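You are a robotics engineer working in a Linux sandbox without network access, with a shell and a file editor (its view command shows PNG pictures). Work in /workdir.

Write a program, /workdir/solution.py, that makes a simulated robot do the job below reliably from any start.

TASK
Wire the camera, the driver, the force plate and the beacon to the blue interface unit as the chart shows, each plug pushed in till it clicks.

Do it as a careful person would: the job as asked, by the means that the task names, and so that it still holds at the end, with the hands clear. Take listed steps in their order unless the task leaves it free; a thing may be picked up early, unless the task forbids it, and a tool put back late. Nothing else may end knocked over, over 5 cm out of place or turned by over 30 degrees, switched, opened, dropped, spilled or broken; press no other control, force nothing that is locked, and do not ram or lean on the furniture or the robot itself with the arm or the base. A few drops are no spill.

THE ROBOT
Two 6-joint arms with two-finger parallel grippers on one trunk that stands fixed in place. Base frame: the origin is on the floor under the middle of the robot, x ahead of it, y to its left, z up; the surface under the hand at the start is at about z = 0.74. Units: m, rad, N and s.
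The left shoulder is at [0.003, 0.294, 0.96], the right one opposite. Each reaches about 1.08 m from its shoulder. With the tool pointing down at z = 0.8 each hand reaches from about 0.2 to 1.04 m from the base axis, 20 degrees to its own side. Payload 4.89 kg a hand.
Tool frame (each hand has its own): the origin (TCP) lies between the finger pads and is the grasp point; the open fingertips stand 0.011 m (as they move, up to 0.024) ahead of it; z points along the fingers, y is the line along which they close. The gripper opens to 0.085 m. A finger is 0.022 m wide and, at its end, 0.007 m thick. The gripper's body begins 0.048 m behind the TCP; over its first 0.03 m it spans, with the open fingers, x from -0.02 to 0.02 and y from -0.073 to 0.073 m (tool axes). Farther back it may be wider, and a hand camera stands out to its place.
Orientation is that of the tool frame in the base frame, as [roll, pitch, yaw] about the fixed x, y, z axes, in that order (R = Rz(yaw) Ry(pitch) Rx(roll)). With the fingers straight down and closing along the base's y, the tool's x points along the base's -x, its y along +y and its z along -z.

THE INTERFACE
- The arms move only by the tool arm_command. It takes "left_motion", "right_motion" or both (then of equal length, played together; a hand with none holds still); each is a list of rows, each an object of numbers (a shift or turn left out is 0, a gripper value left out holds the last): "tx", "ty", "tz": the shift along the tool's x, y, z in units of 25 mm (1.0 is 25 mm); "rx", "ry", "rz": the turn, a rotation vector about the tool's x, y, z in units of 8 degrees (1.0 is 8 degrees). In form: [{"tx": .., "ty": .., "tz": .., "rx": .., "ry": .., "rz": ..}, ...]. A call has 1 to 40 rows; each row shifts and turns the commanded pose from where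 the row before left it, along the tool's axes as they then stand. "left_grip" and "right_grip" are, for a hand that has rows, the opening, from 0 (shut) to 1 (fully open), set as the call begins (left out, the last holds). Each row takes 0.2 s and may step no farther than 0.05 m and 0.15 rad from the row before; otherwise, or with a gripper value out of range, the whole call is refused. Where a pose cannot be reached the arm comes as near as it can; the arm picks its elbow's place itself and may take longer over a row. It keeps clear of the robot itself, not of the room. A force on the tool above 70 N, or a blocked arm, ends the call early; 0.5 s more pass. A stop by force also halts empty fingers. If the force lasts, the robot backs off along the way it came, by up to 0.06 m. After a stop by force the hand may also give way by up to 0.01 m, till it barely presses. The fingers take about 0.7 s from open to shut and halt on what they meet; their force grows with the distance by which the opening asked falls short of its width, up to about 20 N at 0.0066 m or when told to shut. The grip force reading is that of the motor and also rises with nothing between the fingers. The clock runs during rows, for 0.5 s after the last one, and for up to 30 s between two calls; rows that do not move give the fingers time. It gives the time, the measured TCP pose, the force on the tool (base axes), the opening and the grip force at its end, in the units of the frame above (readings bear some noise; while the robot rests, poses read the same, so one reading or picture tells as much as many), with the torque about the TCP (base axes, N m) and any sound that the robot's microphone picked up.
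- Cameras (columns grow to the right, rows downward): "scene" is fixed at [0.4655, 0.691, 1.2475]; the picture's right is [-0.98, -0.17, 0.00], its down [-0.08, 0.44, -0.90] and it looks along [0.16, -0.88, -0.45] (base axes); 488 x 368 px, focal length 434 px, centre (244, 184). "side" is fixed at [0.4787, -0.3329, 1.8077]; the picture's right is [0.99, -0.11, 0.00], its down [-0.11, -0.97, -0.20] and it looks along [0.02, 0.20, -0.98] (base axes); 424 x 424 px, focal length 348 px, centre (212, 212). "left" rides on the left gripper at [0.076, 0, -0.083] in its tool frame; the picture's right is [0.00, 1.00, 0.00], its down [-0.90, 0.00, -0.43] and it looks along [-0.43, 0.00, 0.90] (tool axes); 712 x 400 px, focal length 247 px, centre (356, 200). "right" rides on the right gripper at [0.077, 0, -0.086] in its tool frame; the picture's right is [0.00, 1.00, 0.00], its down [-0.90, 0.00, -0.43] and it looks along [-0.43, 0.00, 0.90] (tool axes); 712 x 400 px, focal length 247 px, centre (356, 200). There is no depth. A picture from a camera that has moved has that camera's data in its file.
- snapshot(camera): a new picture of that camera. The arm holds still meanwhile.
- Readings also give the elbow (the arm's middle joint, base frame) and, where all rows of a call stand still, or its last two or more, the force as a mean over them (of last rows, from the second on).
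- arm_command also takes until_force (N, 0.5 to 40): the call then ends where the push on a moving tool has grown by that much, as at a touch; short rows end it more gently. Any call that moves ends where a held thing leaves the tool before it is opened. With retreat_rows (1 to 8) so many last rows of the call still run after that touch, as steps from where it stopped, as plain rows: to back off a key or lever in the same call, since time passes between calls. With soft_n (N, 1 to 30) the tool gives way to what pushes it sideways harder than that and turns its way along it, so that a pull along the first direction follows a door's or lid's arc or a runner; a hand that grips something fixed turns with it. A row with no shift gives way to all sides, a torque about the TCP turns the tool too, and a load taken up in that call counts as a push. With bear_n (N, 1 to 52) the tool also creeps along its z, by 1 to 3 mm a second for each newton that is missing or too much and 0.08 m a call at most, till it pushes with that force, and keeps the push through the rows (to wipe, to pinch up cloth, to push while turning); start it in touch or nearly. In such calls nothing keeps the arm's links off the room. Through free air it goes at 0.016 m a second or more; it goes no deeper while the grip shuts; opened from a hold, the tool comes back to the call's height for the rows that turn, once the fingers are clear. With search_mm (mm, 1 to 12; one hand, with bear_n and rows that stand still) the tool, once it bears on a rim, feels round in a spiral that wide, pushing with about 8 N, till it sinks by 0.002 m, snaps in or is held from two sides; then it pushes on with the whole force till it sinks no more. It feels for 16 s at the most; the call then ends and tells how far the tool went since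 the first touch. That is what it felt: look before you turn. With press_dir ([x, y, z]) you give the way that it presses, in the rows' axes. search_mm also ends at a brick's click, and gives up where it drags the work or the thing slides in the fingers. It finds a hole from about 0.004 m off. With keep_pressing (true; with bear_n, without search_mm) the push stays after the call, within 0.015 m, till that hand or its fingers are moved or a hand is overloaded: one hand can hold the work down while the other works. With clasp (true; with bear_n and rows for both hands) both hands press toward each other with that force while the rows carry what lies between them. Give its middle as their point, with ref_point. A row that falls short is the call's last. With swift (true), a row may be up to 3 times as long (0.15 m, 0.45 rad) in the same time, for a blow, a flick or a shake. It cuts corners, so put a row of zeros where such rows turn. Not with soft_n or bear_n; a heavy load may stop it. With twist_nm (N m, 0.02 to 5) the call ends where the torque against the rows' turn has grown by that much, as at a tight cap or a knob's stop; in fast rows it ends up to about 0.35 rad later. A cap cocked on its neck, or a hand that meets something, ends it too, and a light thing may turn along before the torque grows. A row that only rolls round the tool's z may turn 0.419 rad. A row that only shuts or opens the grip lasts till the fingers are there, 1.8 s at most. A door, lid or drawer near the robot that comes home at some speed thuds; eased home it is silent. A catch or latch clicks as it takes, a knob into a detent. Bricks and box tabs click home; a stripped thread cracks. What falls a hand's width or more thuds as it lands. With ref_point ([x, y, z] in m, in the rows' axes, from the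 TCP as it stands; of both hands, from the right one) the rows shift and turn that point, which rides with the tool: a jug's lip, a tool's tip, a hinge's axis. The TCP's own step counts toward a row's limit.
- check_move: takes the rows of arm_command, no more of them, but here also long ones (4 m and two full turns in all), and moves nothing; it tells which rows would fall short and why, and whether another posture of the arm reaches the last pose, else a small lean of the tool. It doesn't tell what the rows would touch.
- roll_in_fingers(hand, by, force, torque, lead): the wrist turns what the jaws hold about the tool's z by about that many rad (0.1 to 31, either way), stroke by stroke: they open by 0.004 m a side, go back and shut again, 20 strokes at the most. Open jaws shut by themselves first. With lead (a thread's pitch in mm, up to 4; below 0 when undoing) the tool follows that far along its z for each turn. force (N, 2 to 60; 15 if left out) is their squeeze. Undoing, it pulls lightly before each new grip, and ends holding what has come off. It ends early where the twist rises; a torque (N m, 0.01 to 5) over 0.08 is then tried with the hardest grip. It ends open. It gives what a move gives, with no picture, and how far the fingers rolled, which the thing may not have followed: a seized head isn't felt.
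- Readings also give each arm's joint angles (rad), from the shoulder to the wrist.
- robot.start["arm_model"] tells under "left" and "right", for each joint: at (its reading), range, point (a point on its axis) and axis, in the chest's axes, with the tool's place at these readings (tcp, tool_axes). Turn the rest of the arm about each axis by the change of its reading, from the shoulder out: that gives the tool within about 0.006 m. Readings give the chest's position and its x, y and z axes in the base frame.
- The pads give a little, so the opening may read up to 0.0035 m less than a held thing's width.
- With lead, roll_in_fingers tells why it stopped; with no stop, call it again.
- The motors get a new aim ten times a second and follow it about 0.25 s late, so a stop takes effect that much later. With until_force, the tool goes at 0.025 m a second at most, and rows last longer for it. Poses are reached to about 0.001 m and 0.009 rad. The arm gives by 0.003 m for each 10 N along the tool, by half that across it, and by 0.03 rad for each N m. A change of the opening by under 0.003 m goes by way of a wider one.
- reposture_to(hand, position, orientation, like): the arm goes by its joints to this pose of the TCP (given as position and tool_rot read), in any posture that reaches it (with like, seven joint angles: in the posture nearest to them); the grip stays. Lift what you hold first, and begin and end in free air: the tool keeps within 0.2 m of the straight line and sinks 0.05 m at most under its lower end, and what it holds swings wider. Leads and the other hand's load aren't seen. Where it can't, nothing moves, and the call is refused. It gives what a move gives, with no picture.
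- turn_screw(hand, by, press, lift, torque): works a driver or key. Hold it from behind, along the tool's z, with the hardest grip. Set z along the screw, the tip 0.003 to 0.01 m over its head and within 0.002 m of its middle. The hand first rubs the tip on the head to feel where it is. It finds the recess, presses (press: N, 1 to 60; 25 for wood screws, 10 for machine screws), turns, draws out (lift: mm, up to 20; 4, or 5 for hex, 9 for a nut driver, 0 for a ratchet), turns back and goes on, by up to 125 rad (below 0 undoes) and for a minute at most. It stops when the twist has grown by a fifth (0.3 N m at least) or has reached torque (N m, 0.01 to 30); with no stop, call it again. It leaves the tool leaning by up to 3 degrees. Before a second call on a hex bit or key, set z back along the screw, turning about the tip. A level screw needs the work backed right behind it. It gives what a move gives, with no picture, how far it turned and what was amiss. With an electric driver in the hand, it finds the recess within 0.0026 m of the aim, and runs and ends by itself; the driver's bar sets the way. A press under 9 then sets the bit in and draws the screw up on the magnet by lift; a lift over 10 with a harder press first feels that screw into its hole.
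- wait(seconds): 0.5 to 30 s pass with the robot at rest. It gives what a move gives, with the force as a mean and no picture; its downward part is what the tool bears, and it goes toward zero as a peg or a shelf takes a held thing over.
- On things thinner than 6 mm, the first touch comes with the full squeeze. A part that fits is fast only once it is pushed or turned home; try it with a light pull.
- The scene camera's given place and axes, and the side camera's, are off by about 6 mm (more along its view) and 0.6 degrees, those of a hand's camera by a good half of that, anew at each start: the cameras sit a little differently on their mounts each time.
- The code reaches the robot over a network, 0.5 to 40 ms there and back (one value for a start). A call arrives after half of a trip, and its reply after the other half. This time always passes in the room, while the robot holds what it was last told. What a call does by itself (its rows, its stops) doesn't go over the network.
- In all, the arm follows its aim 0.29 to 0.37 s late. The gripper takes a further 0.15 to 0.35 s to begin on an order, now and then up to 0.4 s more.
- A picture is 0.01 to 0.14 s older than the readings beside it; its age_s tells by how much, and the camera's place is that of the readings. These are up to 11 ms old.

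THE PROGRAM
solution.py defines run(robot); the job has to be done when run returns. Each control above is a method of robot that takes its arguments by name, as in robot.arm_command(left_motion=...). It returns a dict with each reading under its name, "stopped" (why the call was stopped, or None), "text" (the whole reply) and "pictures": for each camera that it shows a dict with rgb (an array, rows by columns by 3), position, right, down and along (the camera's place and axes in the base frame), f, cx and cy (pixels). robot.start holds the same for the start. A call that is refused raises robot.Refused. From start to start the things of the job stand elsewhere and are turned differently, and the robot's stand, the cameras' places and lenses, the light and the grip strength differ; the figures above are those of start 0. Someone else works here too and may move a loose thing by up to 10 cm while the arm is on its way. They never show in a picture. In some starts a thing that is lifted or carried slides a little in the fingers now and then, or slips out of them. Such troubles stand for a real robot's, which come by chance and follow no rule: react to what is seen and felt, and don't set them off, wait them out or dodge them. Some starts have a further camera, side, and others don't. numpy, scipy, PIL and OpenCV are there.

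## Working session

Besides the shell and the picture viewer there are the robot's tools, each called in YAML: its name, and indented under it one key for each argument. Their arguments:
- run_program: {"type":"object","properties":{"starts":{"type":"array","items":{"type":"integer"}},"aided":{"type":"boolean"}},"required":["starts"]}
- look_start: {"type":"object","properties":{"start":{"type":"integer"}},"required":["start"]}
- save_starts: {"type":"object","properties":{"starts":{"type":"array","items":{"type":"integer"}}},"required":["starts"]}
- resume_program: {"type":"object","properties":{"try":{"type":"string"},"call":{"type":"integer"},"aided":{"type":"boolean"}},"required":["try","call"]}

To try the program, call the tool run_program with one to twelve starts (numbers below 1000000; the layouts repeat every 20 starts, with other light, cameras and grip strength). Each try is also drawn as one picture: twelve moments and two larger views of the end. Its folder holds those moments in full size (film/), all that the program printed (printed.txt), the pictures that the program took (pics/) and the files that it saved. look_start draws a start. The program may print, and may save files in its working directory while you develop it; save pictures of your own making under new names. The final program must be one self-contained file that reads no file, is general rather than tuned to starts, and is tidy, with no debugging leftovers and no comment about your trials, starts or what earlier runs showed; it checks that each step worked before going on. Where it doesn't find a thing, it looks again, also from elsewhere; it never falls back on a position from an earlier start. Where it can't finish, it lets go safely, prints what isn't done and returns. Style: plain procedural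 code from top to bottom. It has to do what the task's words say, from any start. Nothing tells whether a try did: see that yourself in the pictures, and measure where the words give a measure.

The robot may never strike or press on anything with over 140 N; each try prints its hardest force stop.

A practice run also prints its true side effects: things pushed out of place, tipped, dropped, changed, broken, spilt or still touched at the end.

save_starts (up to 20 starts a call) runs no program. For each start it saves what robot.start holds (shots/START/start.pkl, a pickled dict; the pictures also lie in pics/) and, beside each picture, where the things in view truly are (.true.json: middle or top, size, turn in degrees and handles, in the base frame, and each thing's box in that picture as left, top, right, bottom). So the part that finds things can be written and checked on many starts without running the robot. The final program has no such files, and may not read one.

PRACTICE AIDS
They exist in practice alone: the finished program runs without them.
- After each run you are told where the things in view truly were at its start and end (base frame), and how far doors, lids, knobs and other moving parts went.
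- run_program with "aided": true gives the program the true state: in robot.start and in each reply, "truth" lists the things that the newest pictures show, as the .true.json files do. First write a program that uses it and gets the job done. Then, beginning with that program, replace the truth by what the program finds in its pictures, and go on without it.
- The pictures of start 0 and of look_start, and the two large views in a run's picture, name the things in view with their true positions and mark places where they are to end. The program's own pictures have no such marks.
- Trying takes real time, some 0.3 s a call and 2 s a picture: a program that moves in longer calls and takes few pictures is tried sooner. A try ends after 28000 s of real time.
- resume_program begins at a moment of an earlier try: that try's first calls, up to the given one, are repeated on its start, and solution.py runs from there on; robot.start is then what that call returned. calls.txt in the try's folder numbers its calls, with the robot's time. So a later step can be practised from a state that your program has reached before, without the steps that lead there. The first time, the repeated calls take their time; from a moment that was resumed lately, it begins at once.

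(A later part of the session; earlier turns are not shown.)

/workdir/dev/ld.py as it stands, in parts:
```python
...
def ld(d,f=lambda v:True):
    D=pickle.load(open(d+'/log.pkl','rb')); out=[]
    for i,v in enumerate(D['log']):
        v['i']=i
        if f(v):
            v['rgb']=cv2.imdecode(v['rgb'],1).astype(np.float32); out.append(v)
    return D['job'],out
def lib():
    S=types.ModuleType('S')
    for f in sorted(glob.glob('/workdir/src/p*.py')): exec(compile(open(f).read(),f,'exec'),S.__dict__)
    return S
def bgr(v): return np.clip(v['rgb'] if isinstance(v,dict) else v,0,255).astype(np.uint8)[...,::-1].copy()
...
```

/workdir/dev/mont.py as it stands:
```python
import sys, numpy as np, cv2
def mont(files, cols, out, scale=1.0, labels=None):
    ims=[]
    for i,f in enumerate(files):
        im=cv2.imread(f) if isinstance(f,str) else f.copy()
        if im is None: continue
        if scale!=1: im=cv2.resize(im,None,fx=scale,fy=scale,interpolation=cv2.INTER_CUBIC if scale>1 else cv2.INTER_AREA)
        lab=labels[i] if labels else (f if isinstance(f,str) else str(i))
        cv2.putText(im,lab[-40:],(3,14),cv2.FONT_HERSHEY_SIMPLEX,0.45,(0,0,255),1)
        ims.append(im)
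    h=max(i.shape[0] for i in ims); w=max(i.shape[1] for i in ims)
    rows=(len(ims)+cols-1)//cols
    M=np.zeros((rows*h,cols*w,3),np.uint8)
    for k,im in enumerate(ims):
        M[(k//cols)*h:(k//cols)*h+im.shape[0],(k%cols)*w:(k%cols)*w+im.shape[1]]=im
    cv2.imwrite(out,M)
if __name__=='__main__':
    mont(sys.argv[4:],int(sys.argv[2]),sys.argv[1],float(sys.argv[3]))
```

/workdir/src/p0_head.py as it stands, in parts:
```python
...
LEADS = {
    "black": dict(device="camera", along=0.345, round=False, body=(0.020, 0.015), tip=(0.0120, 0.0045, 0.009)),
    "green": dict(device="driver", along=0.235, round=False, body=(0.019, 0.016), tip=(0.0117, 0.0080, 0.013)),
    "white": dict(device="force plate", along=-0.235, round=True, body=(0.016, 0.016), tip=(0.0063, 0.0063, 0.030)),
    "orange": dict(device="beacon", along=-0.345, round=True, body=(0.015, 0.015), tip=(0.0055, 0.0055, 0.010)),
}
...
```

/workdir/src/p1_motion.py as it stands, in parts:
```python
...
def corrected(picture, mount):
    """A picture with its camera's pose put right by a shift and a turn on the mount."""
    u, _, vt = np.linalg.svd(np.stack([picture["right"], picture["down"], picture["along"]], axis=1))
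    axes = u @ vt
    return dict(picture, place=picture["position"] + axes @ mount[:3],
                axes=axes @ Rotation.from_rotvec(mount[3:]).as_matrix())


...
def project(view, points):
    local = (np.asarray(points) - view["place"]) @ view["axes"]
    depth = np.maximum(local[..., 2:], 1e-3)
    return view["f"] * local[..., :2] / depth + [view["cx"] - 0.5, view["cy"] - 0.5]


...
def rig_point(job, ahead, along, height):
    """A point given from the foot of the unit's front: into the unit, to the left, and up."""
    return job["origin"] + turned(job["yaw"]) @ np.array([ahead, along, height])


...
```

run_program:
  starts: [21,22,23,24,25,26,27,30]
  aided: true

```text
start 21: the program ran to its end; ended at 606 s after 386 calls; force stops 0; side effects: none; picture: runs/009_start21/film.png
truly, at the start (base frame, m): black lead middle [0.51, 0.141, 0.743]; black lead plug middle [0.591, 0.249, 0.747], turned -64.0 degrees; black lead plug middle [0.644, 0.137, 0.747], turned -64.0 degrees; green lead middle [0.511, -0.083, 0.744]; green lead plug middle [0.647, -0.085, 0.748], turned -118.0 degrees; green lead plug middle [0.59, -0.195, 0.748], turned -119.0 degrees; white lead middle [0.522, -0.193, 0.743]; white lead plug middle [0.652, -0.255, 0.748], turned -91.0 degrees; white lead plug middle [0.65, -0.131, 0.748], turned -92.0 degrees; orange lead middle [0.515, -0.394, 0.743]; orange lead plug middle [0.616, -0.484, 0.747], turned -104.0 degrees; orange lead plug middle [0.646, -0.364, 0.747], turned -104.0 degrees
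truly, at the end (base frame, m): black lead middle [0.666, 0.088, 0.758]; black lead plug middle [0.765, 0.225, 0.78], turned -90.0 degrees; black lead plug middle [0.765, -0.049, 0.78], turned -90.0 degrees; green lead middle [0.655, 0.01, 0.757]; green lead plug middle [0.767, 0.115, 0.779], turned -90.0 degrees; green lead plug middle [0.767, -0.096, 0.779], turned -90.0 degrees; white lead middle [0.656, -0.249, 0.757]; white lead plug middle [0.776, -0.355, 0.78], turned -90.0 degrees; white lead plug middle [0.776, -0.143, 0.78], turned -90.0 degrees; orange lead middle [0.657, -0.351, 0.759]; orange lead plug middle [0.766, -0.465, 0.78], turned -90.0 degrees; orange lead plug middle [0.766, -0.237, 0.78], turned -90.0 degrees; gripper thumb middle [0.583, 0.56, 0.789], turned -90.0 degrees; thumb nut middle [0.647, 0.48, 0.751], turned -90.0 degrees; thumb nut middle [0.709, 0.48, 0.751], turned -90.0 degrees; thumb nut middle [0.771, 0.48, 0.751], turned -90.0 degrees
8 {2, 3, 4, 'camera', 6, 'beacon', 'force plate', 'driver'}

start 22: the program ran to its end; ended at 563 s after 370 calls; force stops 0; side effects: none; picture: runs/009_start22/film.png
truly, at the start (base frame, m): black lead middle [0.302, 0.163, 0.74]; black lead plug middle [0.417, 0.232, 0.747], turned -87.0 degrees; black lead plug middle [0.424, 0.108, 0.747], turned -87.0 degrees; green lead middle [0.392, -0.036, 0.743]; green lead plug middle [0.513, 0.026, 0.748], turned -90.0 degrees; green lead plug middle [0.513, -0.098, 0.748], turned -90.0 degrees; white lead middle [0.368, -0.261, 0.743]; white lead plug middle [0.512, -0.266, 0.748], turned -66.0 degrees; white lead plug middle [0.463, -0.152, 0.748], turned -66.0 degrees; orange lead middle [0.356, -0.46,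 0.743]; orange lead plug middle [0.482, -0.508, 0.747], turned -84.0 degrees; orange lead plug middle [0.469, -0.385, 0.747], turned -84.0 degrees; wiring chart middle [0.861, -0.041, 0.873], turned -90.0 degrees
truly, at the end (base frame, m): black lead middle [0.515, 0.087, 0.762]; black lead plug middle [0.615, 0.225, 0.78], turned -90.0 degrees; black lead plug middle [0.615, -0.049, 0.78], turned -90.0 degrees; green lead middle [0.506, 0.013, 0.758]; green lead plug middle [0.617, 0.115, 0.78], turned -90.0 degrees; green lead plug middle [0.617, -0.096, 0.78], turned -90.0 degrees; white lead middle [0.505, -0.25, 0.758]; white lead plug middle [0.626, -0.355, 0.78], turned -90.0 degrees; white lead plug middle [0.626, -0.143, 0.78], turned -90.0 degrees; orange lead middle [0.507, -0.352, 0.759]; orange lead plug middle [0.616, -0.465, 0.78], turned -90.0 degrees; orange lead plug middle [0.616, -0.237, 0.78], turned -90.0 degrees; gripper thumb middle [0.433, 0.56, 0.789], turned -90.0 degrees; thumb nut middle [0.497, 0.48, 0.751], turned -90.0 degrees; thumb nut middle [0.559, 0.48, 0.751], turned -90.0 degrees; thumb nut middle [0.621, 0.48, 0.751], turned -90.0 degrees
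8 {'camera', 3, 2, 4, 'beacon', 6, 'driver', 'force plate'}

start 23: the program ran to its end; ended at 576 s after 380 calls; force stops 0; side effects: none; picture: runs/009_start23/film.png
truly, at the start (base frame, m): black lead middle [0.343, 0.134, 0.743]; black lead plug middle [0.43, 0.237, 0.747], turned -68.0 degrees; black lead plug middle [0.477, 0.122, 0.747], turned -68.0 degrees; green lead middle [0.409, -0.104, 0.743]; green lead plug middle [0.497, 0.0, 0.748], turned -68.0 degrees; green lead plug middle [0.545, -0.115, 0.748], turned -68.0 degrees; white lead middle [0.406, -0.246, 0.743]; white lead plug middle [0.541, -0.296, 0.748], turned -85.0 degrees; white lead plug middle [0.53, -0.173, 0.748], turned -85.0 degrees; orange lead middle [0.375, -0.429, 0.743]; orange lead plug middle [0.502, -0.475, 0.747], turned -83.0 degrees; orange lead plug middle [0.486, -0.352, 0.747], turned -83.0 degrees; wiring chart middle [0.874, -0.083, 0.873], turned -84.0 degrees; thumb nut middle [0.559, 0.48, 0.751], turned -90.0 degrees; thumb nut middle [0.497, 0.48, 0.751], turned -90.0 degrees; thumb nut middle [0.621, 0.48, 0.751], turned -90.0 degrees
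truly, at the end (base frame, m): black lead middle [0.524, 0.099, 0.802]; black lead plug middle [0.615, 0.225, 0.78], turned -90.0 degrees; black lead plug middle [0.615, -0.049, 0.78], turned -92.0 degrees; green lead middle [0.505, 0.01, 0.759]; green lead plug middle [0.617, 0.115, 0.78], turned -90.0 degrees; green lead plug middle [0.617, -0.096, 0.78], turned -90.0 degrees; white lead middle [0.505, -0.248, 0.758]; white lead plug middle [0.626, -0.355, 0.78], turned -90.0 degrees; white lead plug middle [0.626, -0.143, 0.78], turned -90.0 degrees; orange lead middle [0.507, -0.352, 0.759]; orange lead plug middle [0.616, -0.465, 0.78], turned -90.0 degrees; orange lead plug middle [0.616, -0.238, 0.78], turned -90.0 degrees; gripper thumb middle [0.433, 0.56, 0.789], turned -90.0 degrees; thumb nut middle [0.497, 0.48, 0.751], turned -90.0 degrees; thumb nut middle [0.559, 0.48, 0.751], turned -90.0 degrees; gripper finger middle [0.441, 0.62, 0.789], turned -90.0 degrees
8 {2, 3, 4, 6, 'camera', 'force plate', 'driver', 'beacon'}

start 24: the program ran to its end; ended at 553 s after 363 calls; force stops 0; side effects: none; picture: runs/009_start24/film.png
truly, at the start (base frame, m): black lead middle [0.45, -0.016, 0.743]; black lead plug middle [0.541, 0.083, 0.747], turned -70.0 degrees; black lead plug middle [0.583, -0.033, 0.747], turned -70.0 degrees; green lead middle [0.409, -0.141, 0.744]; green lead plug middle [0.486, -0.028, 0.748], turned -60.0 degrees; green lead plug middle [0.546, -0.136, 0.748], turned -61.0 degrees; white lead middle [0.442, -0.35, 0.743]; white lead plug middle [0.579, -0.393, 0.748], turned -82.0 degrees; white lead plug middle [0.562, -0.27, 0.748], turned -82.0 degrees; orange lead middle [0.362, -0.405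, 0.744]; orange lead plug middle [0.495, -0.426, 0.747], turned -72.0 degrees; orange lead plug middle [0.457, -0.31, 0.747], turned -70.0 degrees; wiring chart middle [0.867, -0.075, 0.873], turned -92.0 degrees
truly, at the end (base frame, m): black lead middle [0.516, 0.035, 0.758]; black lead plug middle [0.615, 0.175, 0.779], turned -89.0 degrees; black lead plug middle [0.616, -0.099, 0.78], turned -90.0 degrees; green lead middle [0.505, -0.04, 0.759]; green lead plug middle [0.617, 0.065, 0.78], turned -90.0 degrees; green lead plug middle [0.617, -0.146, 0.78], turned -90.0 degrees; white lead middle [0.505, -0.299, 0.758]; white lead plug middle [0.626, -0.405, 0.78], turned -90.0 degrees; white lead plug middle [0.626, -0.193, 0.78], turned -90.0 degrees; orange lead middle [0.508, -0.4, 0.759]; orange lead plug middle [0.616, -0.515, 0.78], turned -90.0 degrees; orange lead plug middle [0.616, -0.287, 0.78], turned -90.0 degrees; gripper thumb middle [0.433, 0.51, 0.789], turned -90.0 degrees; thumb nut middle [0.497, 0.43, 0.751], turned -90.0 degrees; gripper finger middle [0.441, 0.57, 0.789], turned -90.0 degrees; thumb nut middle [0.559, 0.43, 0.751], turned -90.0 degrees
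8 {2, 3, 'camera', 4, 'force plate', 6, 'beacon', 'driver'}

start 25: the program ran to its end; ended at 593 s after 375 calls; force stops 0; side effects: none; picture: runs/009_start25/film.png
truly, at the start (base frame, m): black lead middle [0.527, 0.168, 0.743]; black lead plug middle [0.65, 0.225, 0.747], turned -93.0 degrees; black lead plug middle [0.644, 0.101, 0.747], turned -93.0 degrees; green lead middle [0.599, -0.04, 0.744]; green lead plug middle [0.724, 0.023, 0.748], turned -89.0 degrees; green lead plug middle [0.718, -0.102, 0.748], turned -91.0 degrees; white lead middle [0.574, -0.159, 0.744]; white lead plug middle [0.66, -0.273, 0.748], turned -119.0 degrees; white lead plug middle [0.719, -0.167, 0.748], turned -114.0 degrees; orange lead middle [0.588, -0.459, 0.743]; orange lead plug middle [0.722, -0.46, 0.747], turned -63.0 degrees; orange lead plug middle [0.666, -0.35, 0.747], turned -63.0 degrees; wiring chart middle [1.023, -0.192, 0.873], turned -94.0 degrees; thumb nut middle [0.647, 0.48, 0.751], turned -90.0 degrees; thumb nut middle [0.709, 0.48, 0.751], turned -90.0 degrees; thumb nut middle [0.771, 0.48, 0.751], turned -90.0 degrees
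truly, at the end (base frame, m): black lead middle [0.667, 0.088, 0.759]; black lead plug middle [0.765, 0.225, 0.78], turned -90.0 degrees; black lead plug middle [0.765, -0.049, 0.78], turned -90.0 degrees; green lead middle [0.663, -0.015, 0.758]; green lead plug middle [0.767, 0.115, 0.78], turned -90.0 degrees; green lead plug middle [0.767, -0.096, 0.78], turned -90.0 degrees; white lead middle [0.673, -0.215, 0.757]; white lead plug middle [0.776, -0.355, 0.78], turned -90.0 degrees; white lead plug middle [0.751, -0.196, 0.749], turned -148.0 degrees; orange lead middle [0.657, -0.35, 0.758]; orange lead plug middle [0.766, -0.465, 0.78], turned -90.0 degrees; orange lead plug middle [0.766, -0.238, 0.78], turned -90.0 degrees; palm plate middle [0.768, 0.617, 0.753], turned -78.0 degrees
7 {2, 3, 'beacon', 6, 'force plate', 'camera', 'driver'}

start 26: the program ran to its end; ended at 594 s after 388 calls; force stops 0; side effects: none; picture: runs/009_start26/film.png
truly, at the start (base frame, m): black lead middle [0.489, -0.006, 0.743]; black lead plug middle [0.606, 0.059, 0.747], turned -89.0 degrees; black lead plug middle [0.61, -0.065, 0.747], turned -88.0 degrees; green lead middle [0.399, -0.133, 0.743]; green lead plug middle [0.528, -0.09, 0.748], turned -99.0 degrees; green lead plug middle [0.509, -0.213, 0.748], turned -99.0 degrees; white lead middle [0.457, -0.344, 0.744]; white lead plug middle [0.572, -0.429, 0.748], turned -100.0 degrees; white lead plug middle [0.597, -0.308, 0.748], turned -101.0 degrees; orange lead middle [0.483, -0.476, 0.743]; orange lead plug middle [0.55, -0.59, 0.747], turned -122.0 degrees; orange lead plug middle [0.619, -0.487, 0.747], turned -124.0 degrees
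truly, at the end (base frame, m): black lead middle [0.569, 0.001, 0.794]; black lead plug middle [0.665, 0.125, 0.78], turned -90.0 degrees; black lead plug middle [0.665, -0.149, 0.78], turned -92.0 degrees; green lead middle [0.555, -0.09, 0.759]; green lead plug middle [0.667, 0.015, 0.78], turned -90.0 degrees; green lead plug middle [0.666, -0.197, 0.78], turned -90.0 degrees; white lead middle [0.555, -0.348, 0.758]; white lead plug middle [0.676, -0.455, 0.78], turned -90.0 degrees; white lead plug middle [0.676, -0.243, 0.78], turned -90.0 degrees; orange lead middle [0.557, -0.45, 0.758]; orange lead plug middle [0.666, -0.565, 0.779], turned -90.0 degrees; orange lead plug middle [0.666, -0.337, 0.78], turned -90.0 degrees; gripper thumb middle [0.483, 0.46, 0.789], turned -90.0 degrees; thumb nut middle [0.547, 0.38, 0.751], turned -90.0 degrees; thumb nut middle [0.609, 0.38, 0.751], turned -90.0 degrees; palm plate middle [0.668, 0.518, 0.753], turned -78.0 degrees
8 {2, 3, 4, 'beacon', 6, 'camera', 'force plate', 'driver'}

start 27: the program ran to its end; ended at 574 s after 369 calls; force stops 0; side effects: none; picture: runs/009_start27/film.png
truly, at the start (base frame, m): black lead middle [0.483, 0.03, 0.744]; black lead plug middle [0.573, 0.128, 0.747], turned -65.0 degrees; black lead plug middle [0.618, 0.016, 0.747], turned -70.0 degrees; green lead middle [0.514, 0.055, 0.744]; green lead plug middle [0.648, 0.08, 0.748], turned -106.0 degrees; green lead plug middle [0.611, -0.039, 0.748], turned -105.0 degrees; white lead middle [0.468, -0.142, 0.743]; white lead plug middle [0.558, -0.254, 0.748], turned -116.0 degrees; white lead plug middle [0.612, -0.143, 0.748], turned -116.0 degrees; orange lead middle [0.509, -0.45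, 0.743]; orange lead plug middle [0.615, -0.533, 0.747], turned -101.0 degrees; orange lead plug middle [0.638, -0.411, 0.747], turned -101.0 degrees
truly, at the end (base frame, m): black lead middle [0.616, 0.088, 0.758]; black lead plug middle [0.715, 0.225, 0.78], turned -89.0 degrees; black lead plug middle [0.715, -0.049, 0.78], turned -91.0 degrees; green lead middle [0.609, -0.008, 0.751]; green lead plug middle [0.735, 0.049, 0.748], turned -102.0 degrees; green lead plug middle [0.717, -0.096, 0.78], turned -90.0 degrees; white lead middle [0.605, -0.249, 0.758]; white lead plug middle [0.726, -0.355, 0.78], turned -90.0 degrees; white lead plug middle [0.726, -0.143, 0.78], turned -90.0 degrees; orange lead middle [0.607, -0.351, 0.759]; orange lead plug middle [0.716, -0.465, 0.78], turned -90.0 degrees; orange lead plug middle [0.715, -0.237, 0.78], turned -90.0 degrees; gripper thumb middle [0.533, 0.56, 0.789], turned -90.0 degrees; thumb nut middle [0.597, 0.48, 0.751], turned -90.0 degrees; gripper finger middle [0.541, 0.62, 0.789], turned -90.0 degrees; thumb nut middle [0.659, 0.48, 0.751], turned -90.0 degrees
7 {2, 3, 4, 'beacon', 6, 'camera', 'force plate'}

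start 30: the program ran to its end; ended at 548 s after 358 calls; force stops 0; side effects: none; picture: runs/009_start30/film.png
truly, at the start (base frame, m): black lead middle [0.52, 0.085, 0.743]; black lead plug middle [0.596, 0.197, 0.747], turned -62.0 degrees; black lead plug middle [0.655, 0.087, 0.747], turned -62.0 degrees; green lead middle [0.441, -0.06, 0.743]; green lead plug middle [0.571, -0.019, 0.748], turned -100.0 degrees; green lead plug middle [0.55, -0.142, 0.748], turned -100.0 degrees; white lead middle [0.5, -0.209, 0.743]; white lead plug middle [0.616, -0.277, 0.748], turned -102.0 degrees; white lead plug middle [0.641, -0.156, 0.748], turned -102.0 degrees; orange lead middle [0.385, -0.344, 0.737]; orange lead plug middle [0.489, -0.428, 0.747], turned -102.0 degrees; orange lead plug middle [0.514, -0.309, 0.747], turned -102.0 degrees
truly, at the end (base frame, m): black lead middle [0.616, 0.087, 0.758]; black lead plug middle [0.715, 0.225, 0.78], turned -89.0 degrees; black lead plug middle [0.715, -0.049, 0.78], turned -90.0 degrees; green lead middle [0.605, 0.01, 0.759]; green lead plug middle [0.717, 0.115, 0.78], turned -90.0 degrees; green lead plug middle [0.717, -0.096, 0.78], turned -90.0 degrees; white lead middle [0.607, -0.263, 0.759]; white lead plug middle [0.726, -0.355, 0.78], turned -90.0 degrees; white lead plug middle [0.726, -0.143, 0.78], turned -90.0 degrees; orange lead middle [0.607, -0.352, 0.76]; orange lead plug middle [0.716, -0.465, 0.78], turned -90.0 degrees; orange lead plug middle [0.716, -0.237, 0.78], turned -90.0 degrees; gripper thumb middle [0.533, 0.56, 0.789], turned -90.0 degrees; thumb nut middle [0.597, 0.48, 0.751], turned -90.0 degrees; gripper finger middle [0.541, 0.62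, 0.789], turned -90.0 degrees; thumb nut middle [0.659, 0.48, 0.751], turned -90.0 degrees
8 {'beacon', 2, 3, 4, 6, 'force plate', 'camera', 'driver'}
```

```bash
cd /workdir; cat > dev/anom.py <<'E'
import sys,glob,re,numpy as np
for d in sorted(glob.glob(sys.argv[1])):
    print(d)
    for l in open(d+'/out.txt'):
        if l[0]!='#': 
            if 'NOT_ARR' in l or ('heard' in l and "'snap'}" not in l): print(l.rstrip()[:230])
            continue
        if 'held' in l and 'true' in l:
            m=re.findall(r'\[([^\]]*)\] p(\S+)',l)
            a=[np.array(x.split()+[p],float) for x,p in m]
            if len(a)<3 or np.any(abs(a[2]-a[0]-[0.8,0,0,0])>[1.6,1.2,1.0,2.0]): print(l.rstrip())
        elif 'survey' in l: 
            if len(sys.argv)>2: print(l.rstrip())
        elif 'push (0, 0) True' in l or 'None [' in l: pass
        else: print(l.rstrip()[:200])
E
python3 dev/anom.py 'runs/009*'; grep -h survey runs/009_start2[57]/out.txt | grep '^#'
```

```text
runs/009_start21
#     green staged 41 held [-2.5 -0.  18.9] p7.9 y0.0 seen [-2.1 -0.4 18.8] p7.9 y0.0 1.0 true [-1.9  0.1 18.9] p11.1 y-0.0 w 0.019
#     green pushed 42 held [-2.5 -0.  18.9] p7.9 y0.0 seen [-1.8 -0.4 18.8] p7.9 y0.0 1.0 true [-2.  -0.2 19.5] p10.8 y-0.1 w 0.019
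#     green staged 48 held [-2.   0.  18.7] p7.9 y0.0 seen [-1.3 -0.5 18.6] p7.9 y0.0 1.0 true [-0.8  0.1 19. ] p10.1 y0.2 w 0.0188
#     green pushed 49 held [-2.   0.  18.7] p7.9 y0.0 seen [-1.6 -0.4 18.7] p7.9 y0.0 0.46 true [-1.1  0.2 19.1] p10.0 y0.1 w 0.0188
#     white closed 60 held [-2.   0.  19.3] p8.0 y0.0 seen [-2.2  0.4 19.3] p8.0 y-0.0 0.78 true [-3.1 -0.  19.7] p8.0 y0.3 w 0.0158
#     white lifted 61 held [-2.   0.  19.3] p8.0 y0.0 seen [-2.5  0.6 19.4] p7.9 y-0.0 0.83 true [-3.4 -0.  19.6] p8.0 y0.3 w 0.0158
#     white pushed 63 held [-2.   0.  19.3] p8.0 y0.0 seen [-2.4 -0.5 19.4] p8.0 y0.0 0.78 true [-3.   0.4 19.6] p8.0 y-0.2 w 0.0158
#     orange closed 74 held [-2.3 -0.  20. ] p8.2 y0.0 seen [-2.4 -0.3 20. ] p8.1 y0.0 1.0 true [-3.3 -0.2 19.9] p8.2 y0.1 w 0.0149
runs/009_start22
#     green lifted 47 held [-2.2 -0.  19.1] p7.9 y0.0 seen [-3.2  0.1 19.3] p8.1 y-0.0 1.0 true [-2.5 -0.3 18. ] p7.9 y-0.3 w 0.0193
runs/009_start23
    pick_up l [491.6  -2.1 766.7] e [0.6 0.3 7.6] [ 0.2  0.2 -0.2] NOT_ARRIVED stopped in row 3 (left hand): the force on the tool changed by as much as was asked; the commanded pose now lies on the row's line, as far along as the
# green PICK FAILED
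    pick_up l [492.6  -6.5 766.7] e [ 0.1 -0.9  2.4] [-0.2 -0.3 -0.1] NOT_ARRIVED stopped in row 3 (left hand): the force on the tool changed by as much as was asked; the commanded pose now lies on the row's line, as far along as 
# green PICK FAILED
#     green closed 43 held [-2.3 -0.  19.4] p8.1 y0.0 seen [-0.2  0.1 19.2] p8.2 y-0.0 1.0 true [ 0.9  0.3 19.1] p8.1 y-0.9 w 0.0192
#     green pushed 46 held [-2.3 -0.  19.4] p8.1 y0.0 seen [ 0.2  0.2 19.2] p8.2 y-0.0 0.77 true [ 0.8  0.1 18.9] p8.3 y-0.1 w 0.0188
runs/009_start24
#     black staged 34 held [-1.5  0.  19.5] p8.0 y0.0 seen [-1.  -0.7 19.3] p7.8 y0.0 1.0 true [-0.9 -0.1 19.9] p12.0 y-0.1 w 0.02
#     black pushed 35 held [-1.5  0.  19.5] p8.0 y0.0 seen [-1.  -1.  19.4] p8.0 y0.0 0.46 true [-1.3  0.  20. ] p10.6 y-0.2 w 0.02
#     green closed 39 held [-2.3 -0.  20.2] p8.1 y0.0 seen [-3.3 -0.5 20.3] p8.2 y0.0 1.0 true [-3.2 -0.  20.2] p7.1 y0.3 w 0.019
runs/009_start25
#     white lifted 54 held [-2.4 -0.  19.3] p7.9 y0.0 seen [-2.5  0.6 19.3] p7.9 y-0.0 0.88 true [-3.2 -0.2 19.8] p7.9 y-0.1 w 0.0156
#     white pushed 56 held [-2.4 -0.  19.3] p7.9 y0.0 seen [-3.3  1.  19.4] p7.9 y-0.0 0.82 true [-3.3 -0.3 19. ] p7.8 y0.2 w 0.0156
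    pick_up r [ 743.2 -183.6  766.7] e [ 0.1 -0.1 22.2] [ 0.5 -0.5  0.1] NOT_ARRIVED stopped in row 2 (right hand): the force on the tool changed by as much as was asked; the commanded pose now lies on the row's line, as far along
# white PICK FAILED
    pick_up r [ 743.4 -184.1  766.7] e [ 0.9 -0.7 22.6] [ 0.  -0.2 -0.1] NOT_ARRIVED stopped in row 2 (right hand): the force on the tool changed by as much as was asked; the commanded pose now lies on the row's line, as far along
# white PICK FAILED
    pick_up r [ 743.2 -183.8  766.7] e [-0.8 -0.1 22.8] [-0.1  0.4 -0.2] NOT_ARRIVED stopped in row 2 (right hand): the force on the tool changed by as much as was asked; the commanded pose now lies on the row's line, as far along
# white PICK FAILED
    pick_up r [ 743.3 -183.8  766.7] e [-0.5  0.3 22.1] [ 0.  -0.4  0.2] NOT_ARRIVED stopped in row 2 (right hand): the force on the tool changed by as much as was asked; the commanded pose now lies on the row's line, as far along
# white PICK FAILED
#     orange staged 77 held [-2.  0. 20.] p8.1 y0.0 seen [-3.4  0.8 20.1] p8.0 y-0.0 1.0 true [-3.   0.  19.4] p8.2 y-0.0 w 0.0151
runs/009_start26
    pick_up r [ 562.9 -429.2  767. ] e [0.2 0.9 1.7] [0.1 0.  0.2] NOT_ARRIVED stopped in row 3 (right hand): the force on the tool changed by as much as was asked; the commanded pose now lies on the row's line, as far along as th
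# white PICK FAILED
#     orange staged 78 held [-2.1 -0.  19.3] p8.1 y0.0 seen [-2.3  0.2 19.3] p7.9 y0.0 1.0 true [-0.8  0.  19.7] p10.2 y-0.0 w 0.0149
runs/009_start27
#     black closed 25 held [-2.5 -0.  19.4] p8.0 y0.0 seen [-2.6 -0.3 19.5] p8.1 y0.0 1.0 true [-3.6 -0.1 19.3] p8.0 y0.3 w 0.02
#     white staged 66 held [-2.4  0.  18.8] p8.2 y0.0 seen [-2.6  0.1 18.8] p8.1 y0.0 0.78 true [-3.4  0.5 19.4] p8.2 y-0.1 w 0.0161
runs/009_start30
# black survey [([-138.0, 221.0], -2, 0.97), ([-132.0, 344.0], -3, 0.82)]
# black survey [([-137.0, 220.0], -7, 1.0)]
# green survey [([-66.0, 18.0], -2, 0.95), ([-59.0, 142.0], 1, 0.93)]
# green survey [([-62.0, 16.0], -9, 0.94)]
# white survey [([-132.0, -145.0], -42, 1.0), ([-59.0, -58.0], -69, 1.0)]
# white survey [([-34.0, -68.0], -62, 1.0)]
# white survey [([-34.0, -68.0], -61, 0.99)]
# white survey [([-34.0, -68.0], -62, 0.94)]
# white survey [([-34.0, -68.0], -62, 1.0)]
# orange survey [([-60.0, -340.0], 27, 1.0), ([-116.0, -230.0], 27, 1.0)]
# orange survey [([-59.0, -334.0], -22, 1.0)]
# black survey [([-159.0, 247.0], 25, 0.97), ([-113.0, 135.0], 20, 0.94)]
# black survey [([-159.0, 247.0], 24, 1.0)]
# green survey [([-101.0, 64.0], -65, 1.0)]
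# green survey []
# white survey [([-182.0, -131.0], -26, 1.0), ([-128.0, -19.0], -26, 1.0)]
# white survey [([-124.0, -25.0], 35, 0.99)]
# orange survey [([-116.0, -414.0], -11, 1.0), ([-93.0, -292.0], -11, 1.0)]
# orange survey [([-91.0, -290.0], -18, 1.0)]
```

```bash
cd /workdir && cat > dev/show.py <<'E'
# show.py out cols scale dir:idx,idx ...   (idx may be 's' for all surveys, 'h' hovers)
import sys; sys.path.insert(0,'/workdir/dev')
from ld import *
ims=[];labs=[]
for a in sys.argv[4:]:
    d,ix=a.split(':'); d=glob.glob('/workdir/runs/'+d)[0]; ix=ix.split(',')
    job,vs=ld(d,lambda v:str(v['i']) in ix or ('s' in ix and 'survey' in v['tag']) or ('h' in ix and 'hover' in v['tag']))
    for v in vs:
        im=bgr(v)[::-1,::-1]
        ims.append(im[90:,106:606].copy()); labs.append(d[-11:]+' %d '%v['i']+v['tag'].split('<')[1])
mont(ims,int(sys.argv[2]),'/workdir/v/'+sys.argv[1]+'.png',float(sys.argv[3]),labs)
E
python3 dev/show.py a 4 0.8 009*27:s 009*23:s
```

```text
(no output)
```

View /workdir/v/a.png

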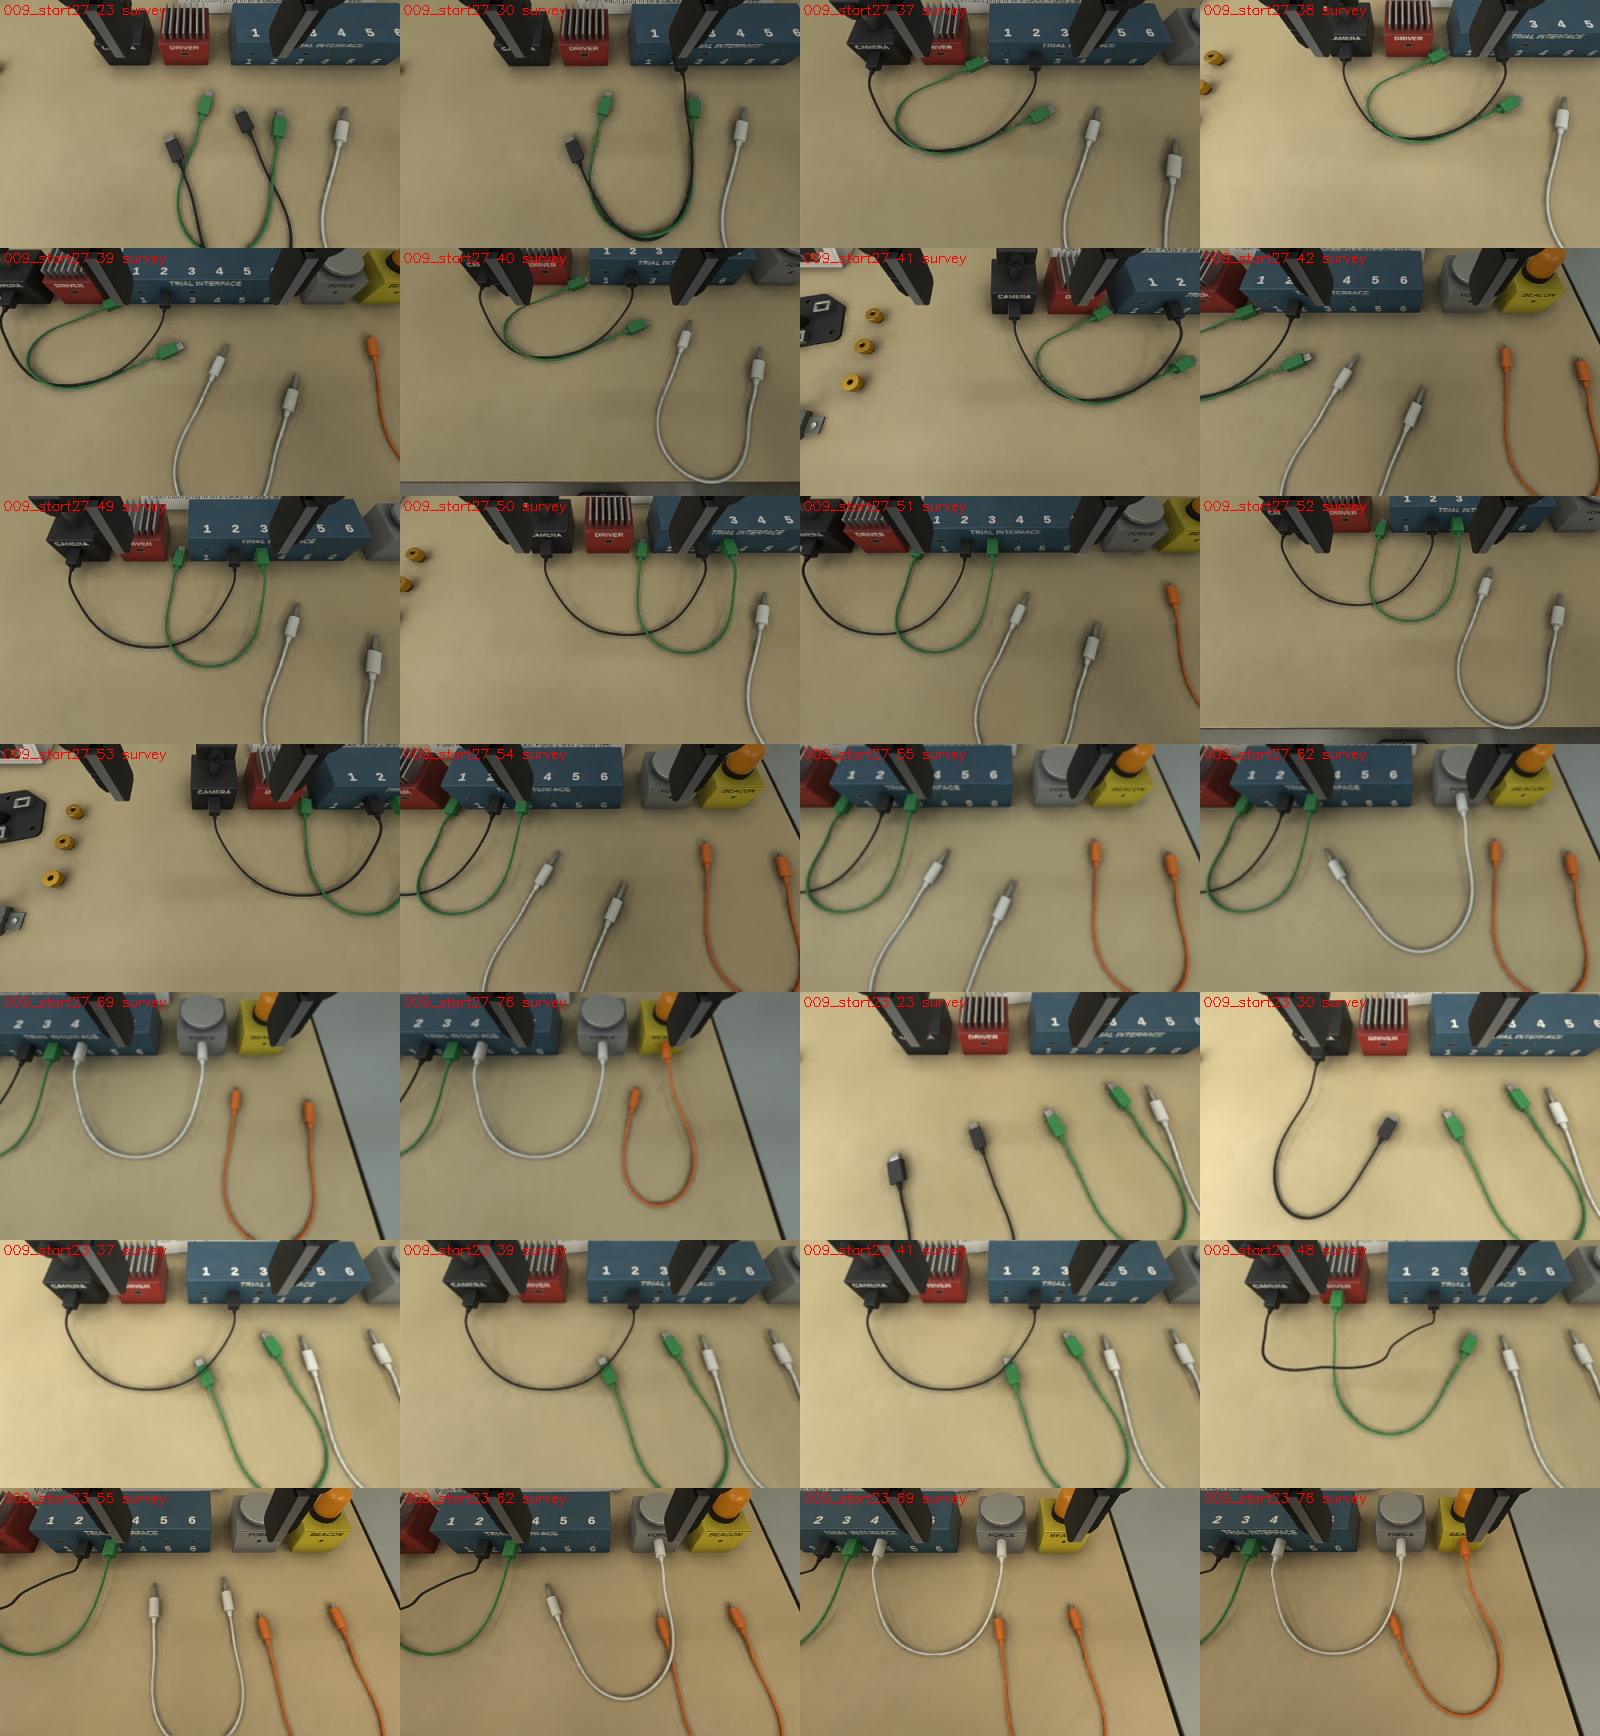

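```bash
cd /workdir && python3 - <<'E'
import sys; sys.path.insert(0,'dev')
from ld import *
S=lib()
job,vs=ld('runs/009_start30',lambda v:'measure_device' in v['tag'] or v['i'] in(1,))
ims=[]
def box(im,v,lo,hi,k):
    P=np.array([[x,y,z] for x in(lo[0],hi[0]) for y in (lo[1],hi[1]) for z in (lo[2],hi[2])])
    px=(S.project(v,np.array([S.rig_point(job,*p) for p in P]))+0.5)*k
    for i in range(8):
        for j in range(i):
            if bin(i^j).count('1')==1: cv2.line(im,tuple(px[i].astype(int)),tuple(px[j].astype(int)),(255,0,255),1)
for v in vs[1::2]+vs[2::4]:
    v=S.corrected(v,job['mount'][v['hand']]); k=2
    im=cv2.resize(bgr(v),None,fx=k,fy=k,interpolation=cv2.INTER_CUBIC)
    box(im,v,(0,-.1475,0),(0.09,.1475,.072),k)
    for l in S.LEADS.values():
        a=l['along']; box(im,v,(0,a-.04,0),(0.08,a+.04,.07),k)
    ims.append(im[::-1,::-1][130:600,450:980].copy())
mont(ims,3,'v/a.png')
E
```

```text
(no output)
```

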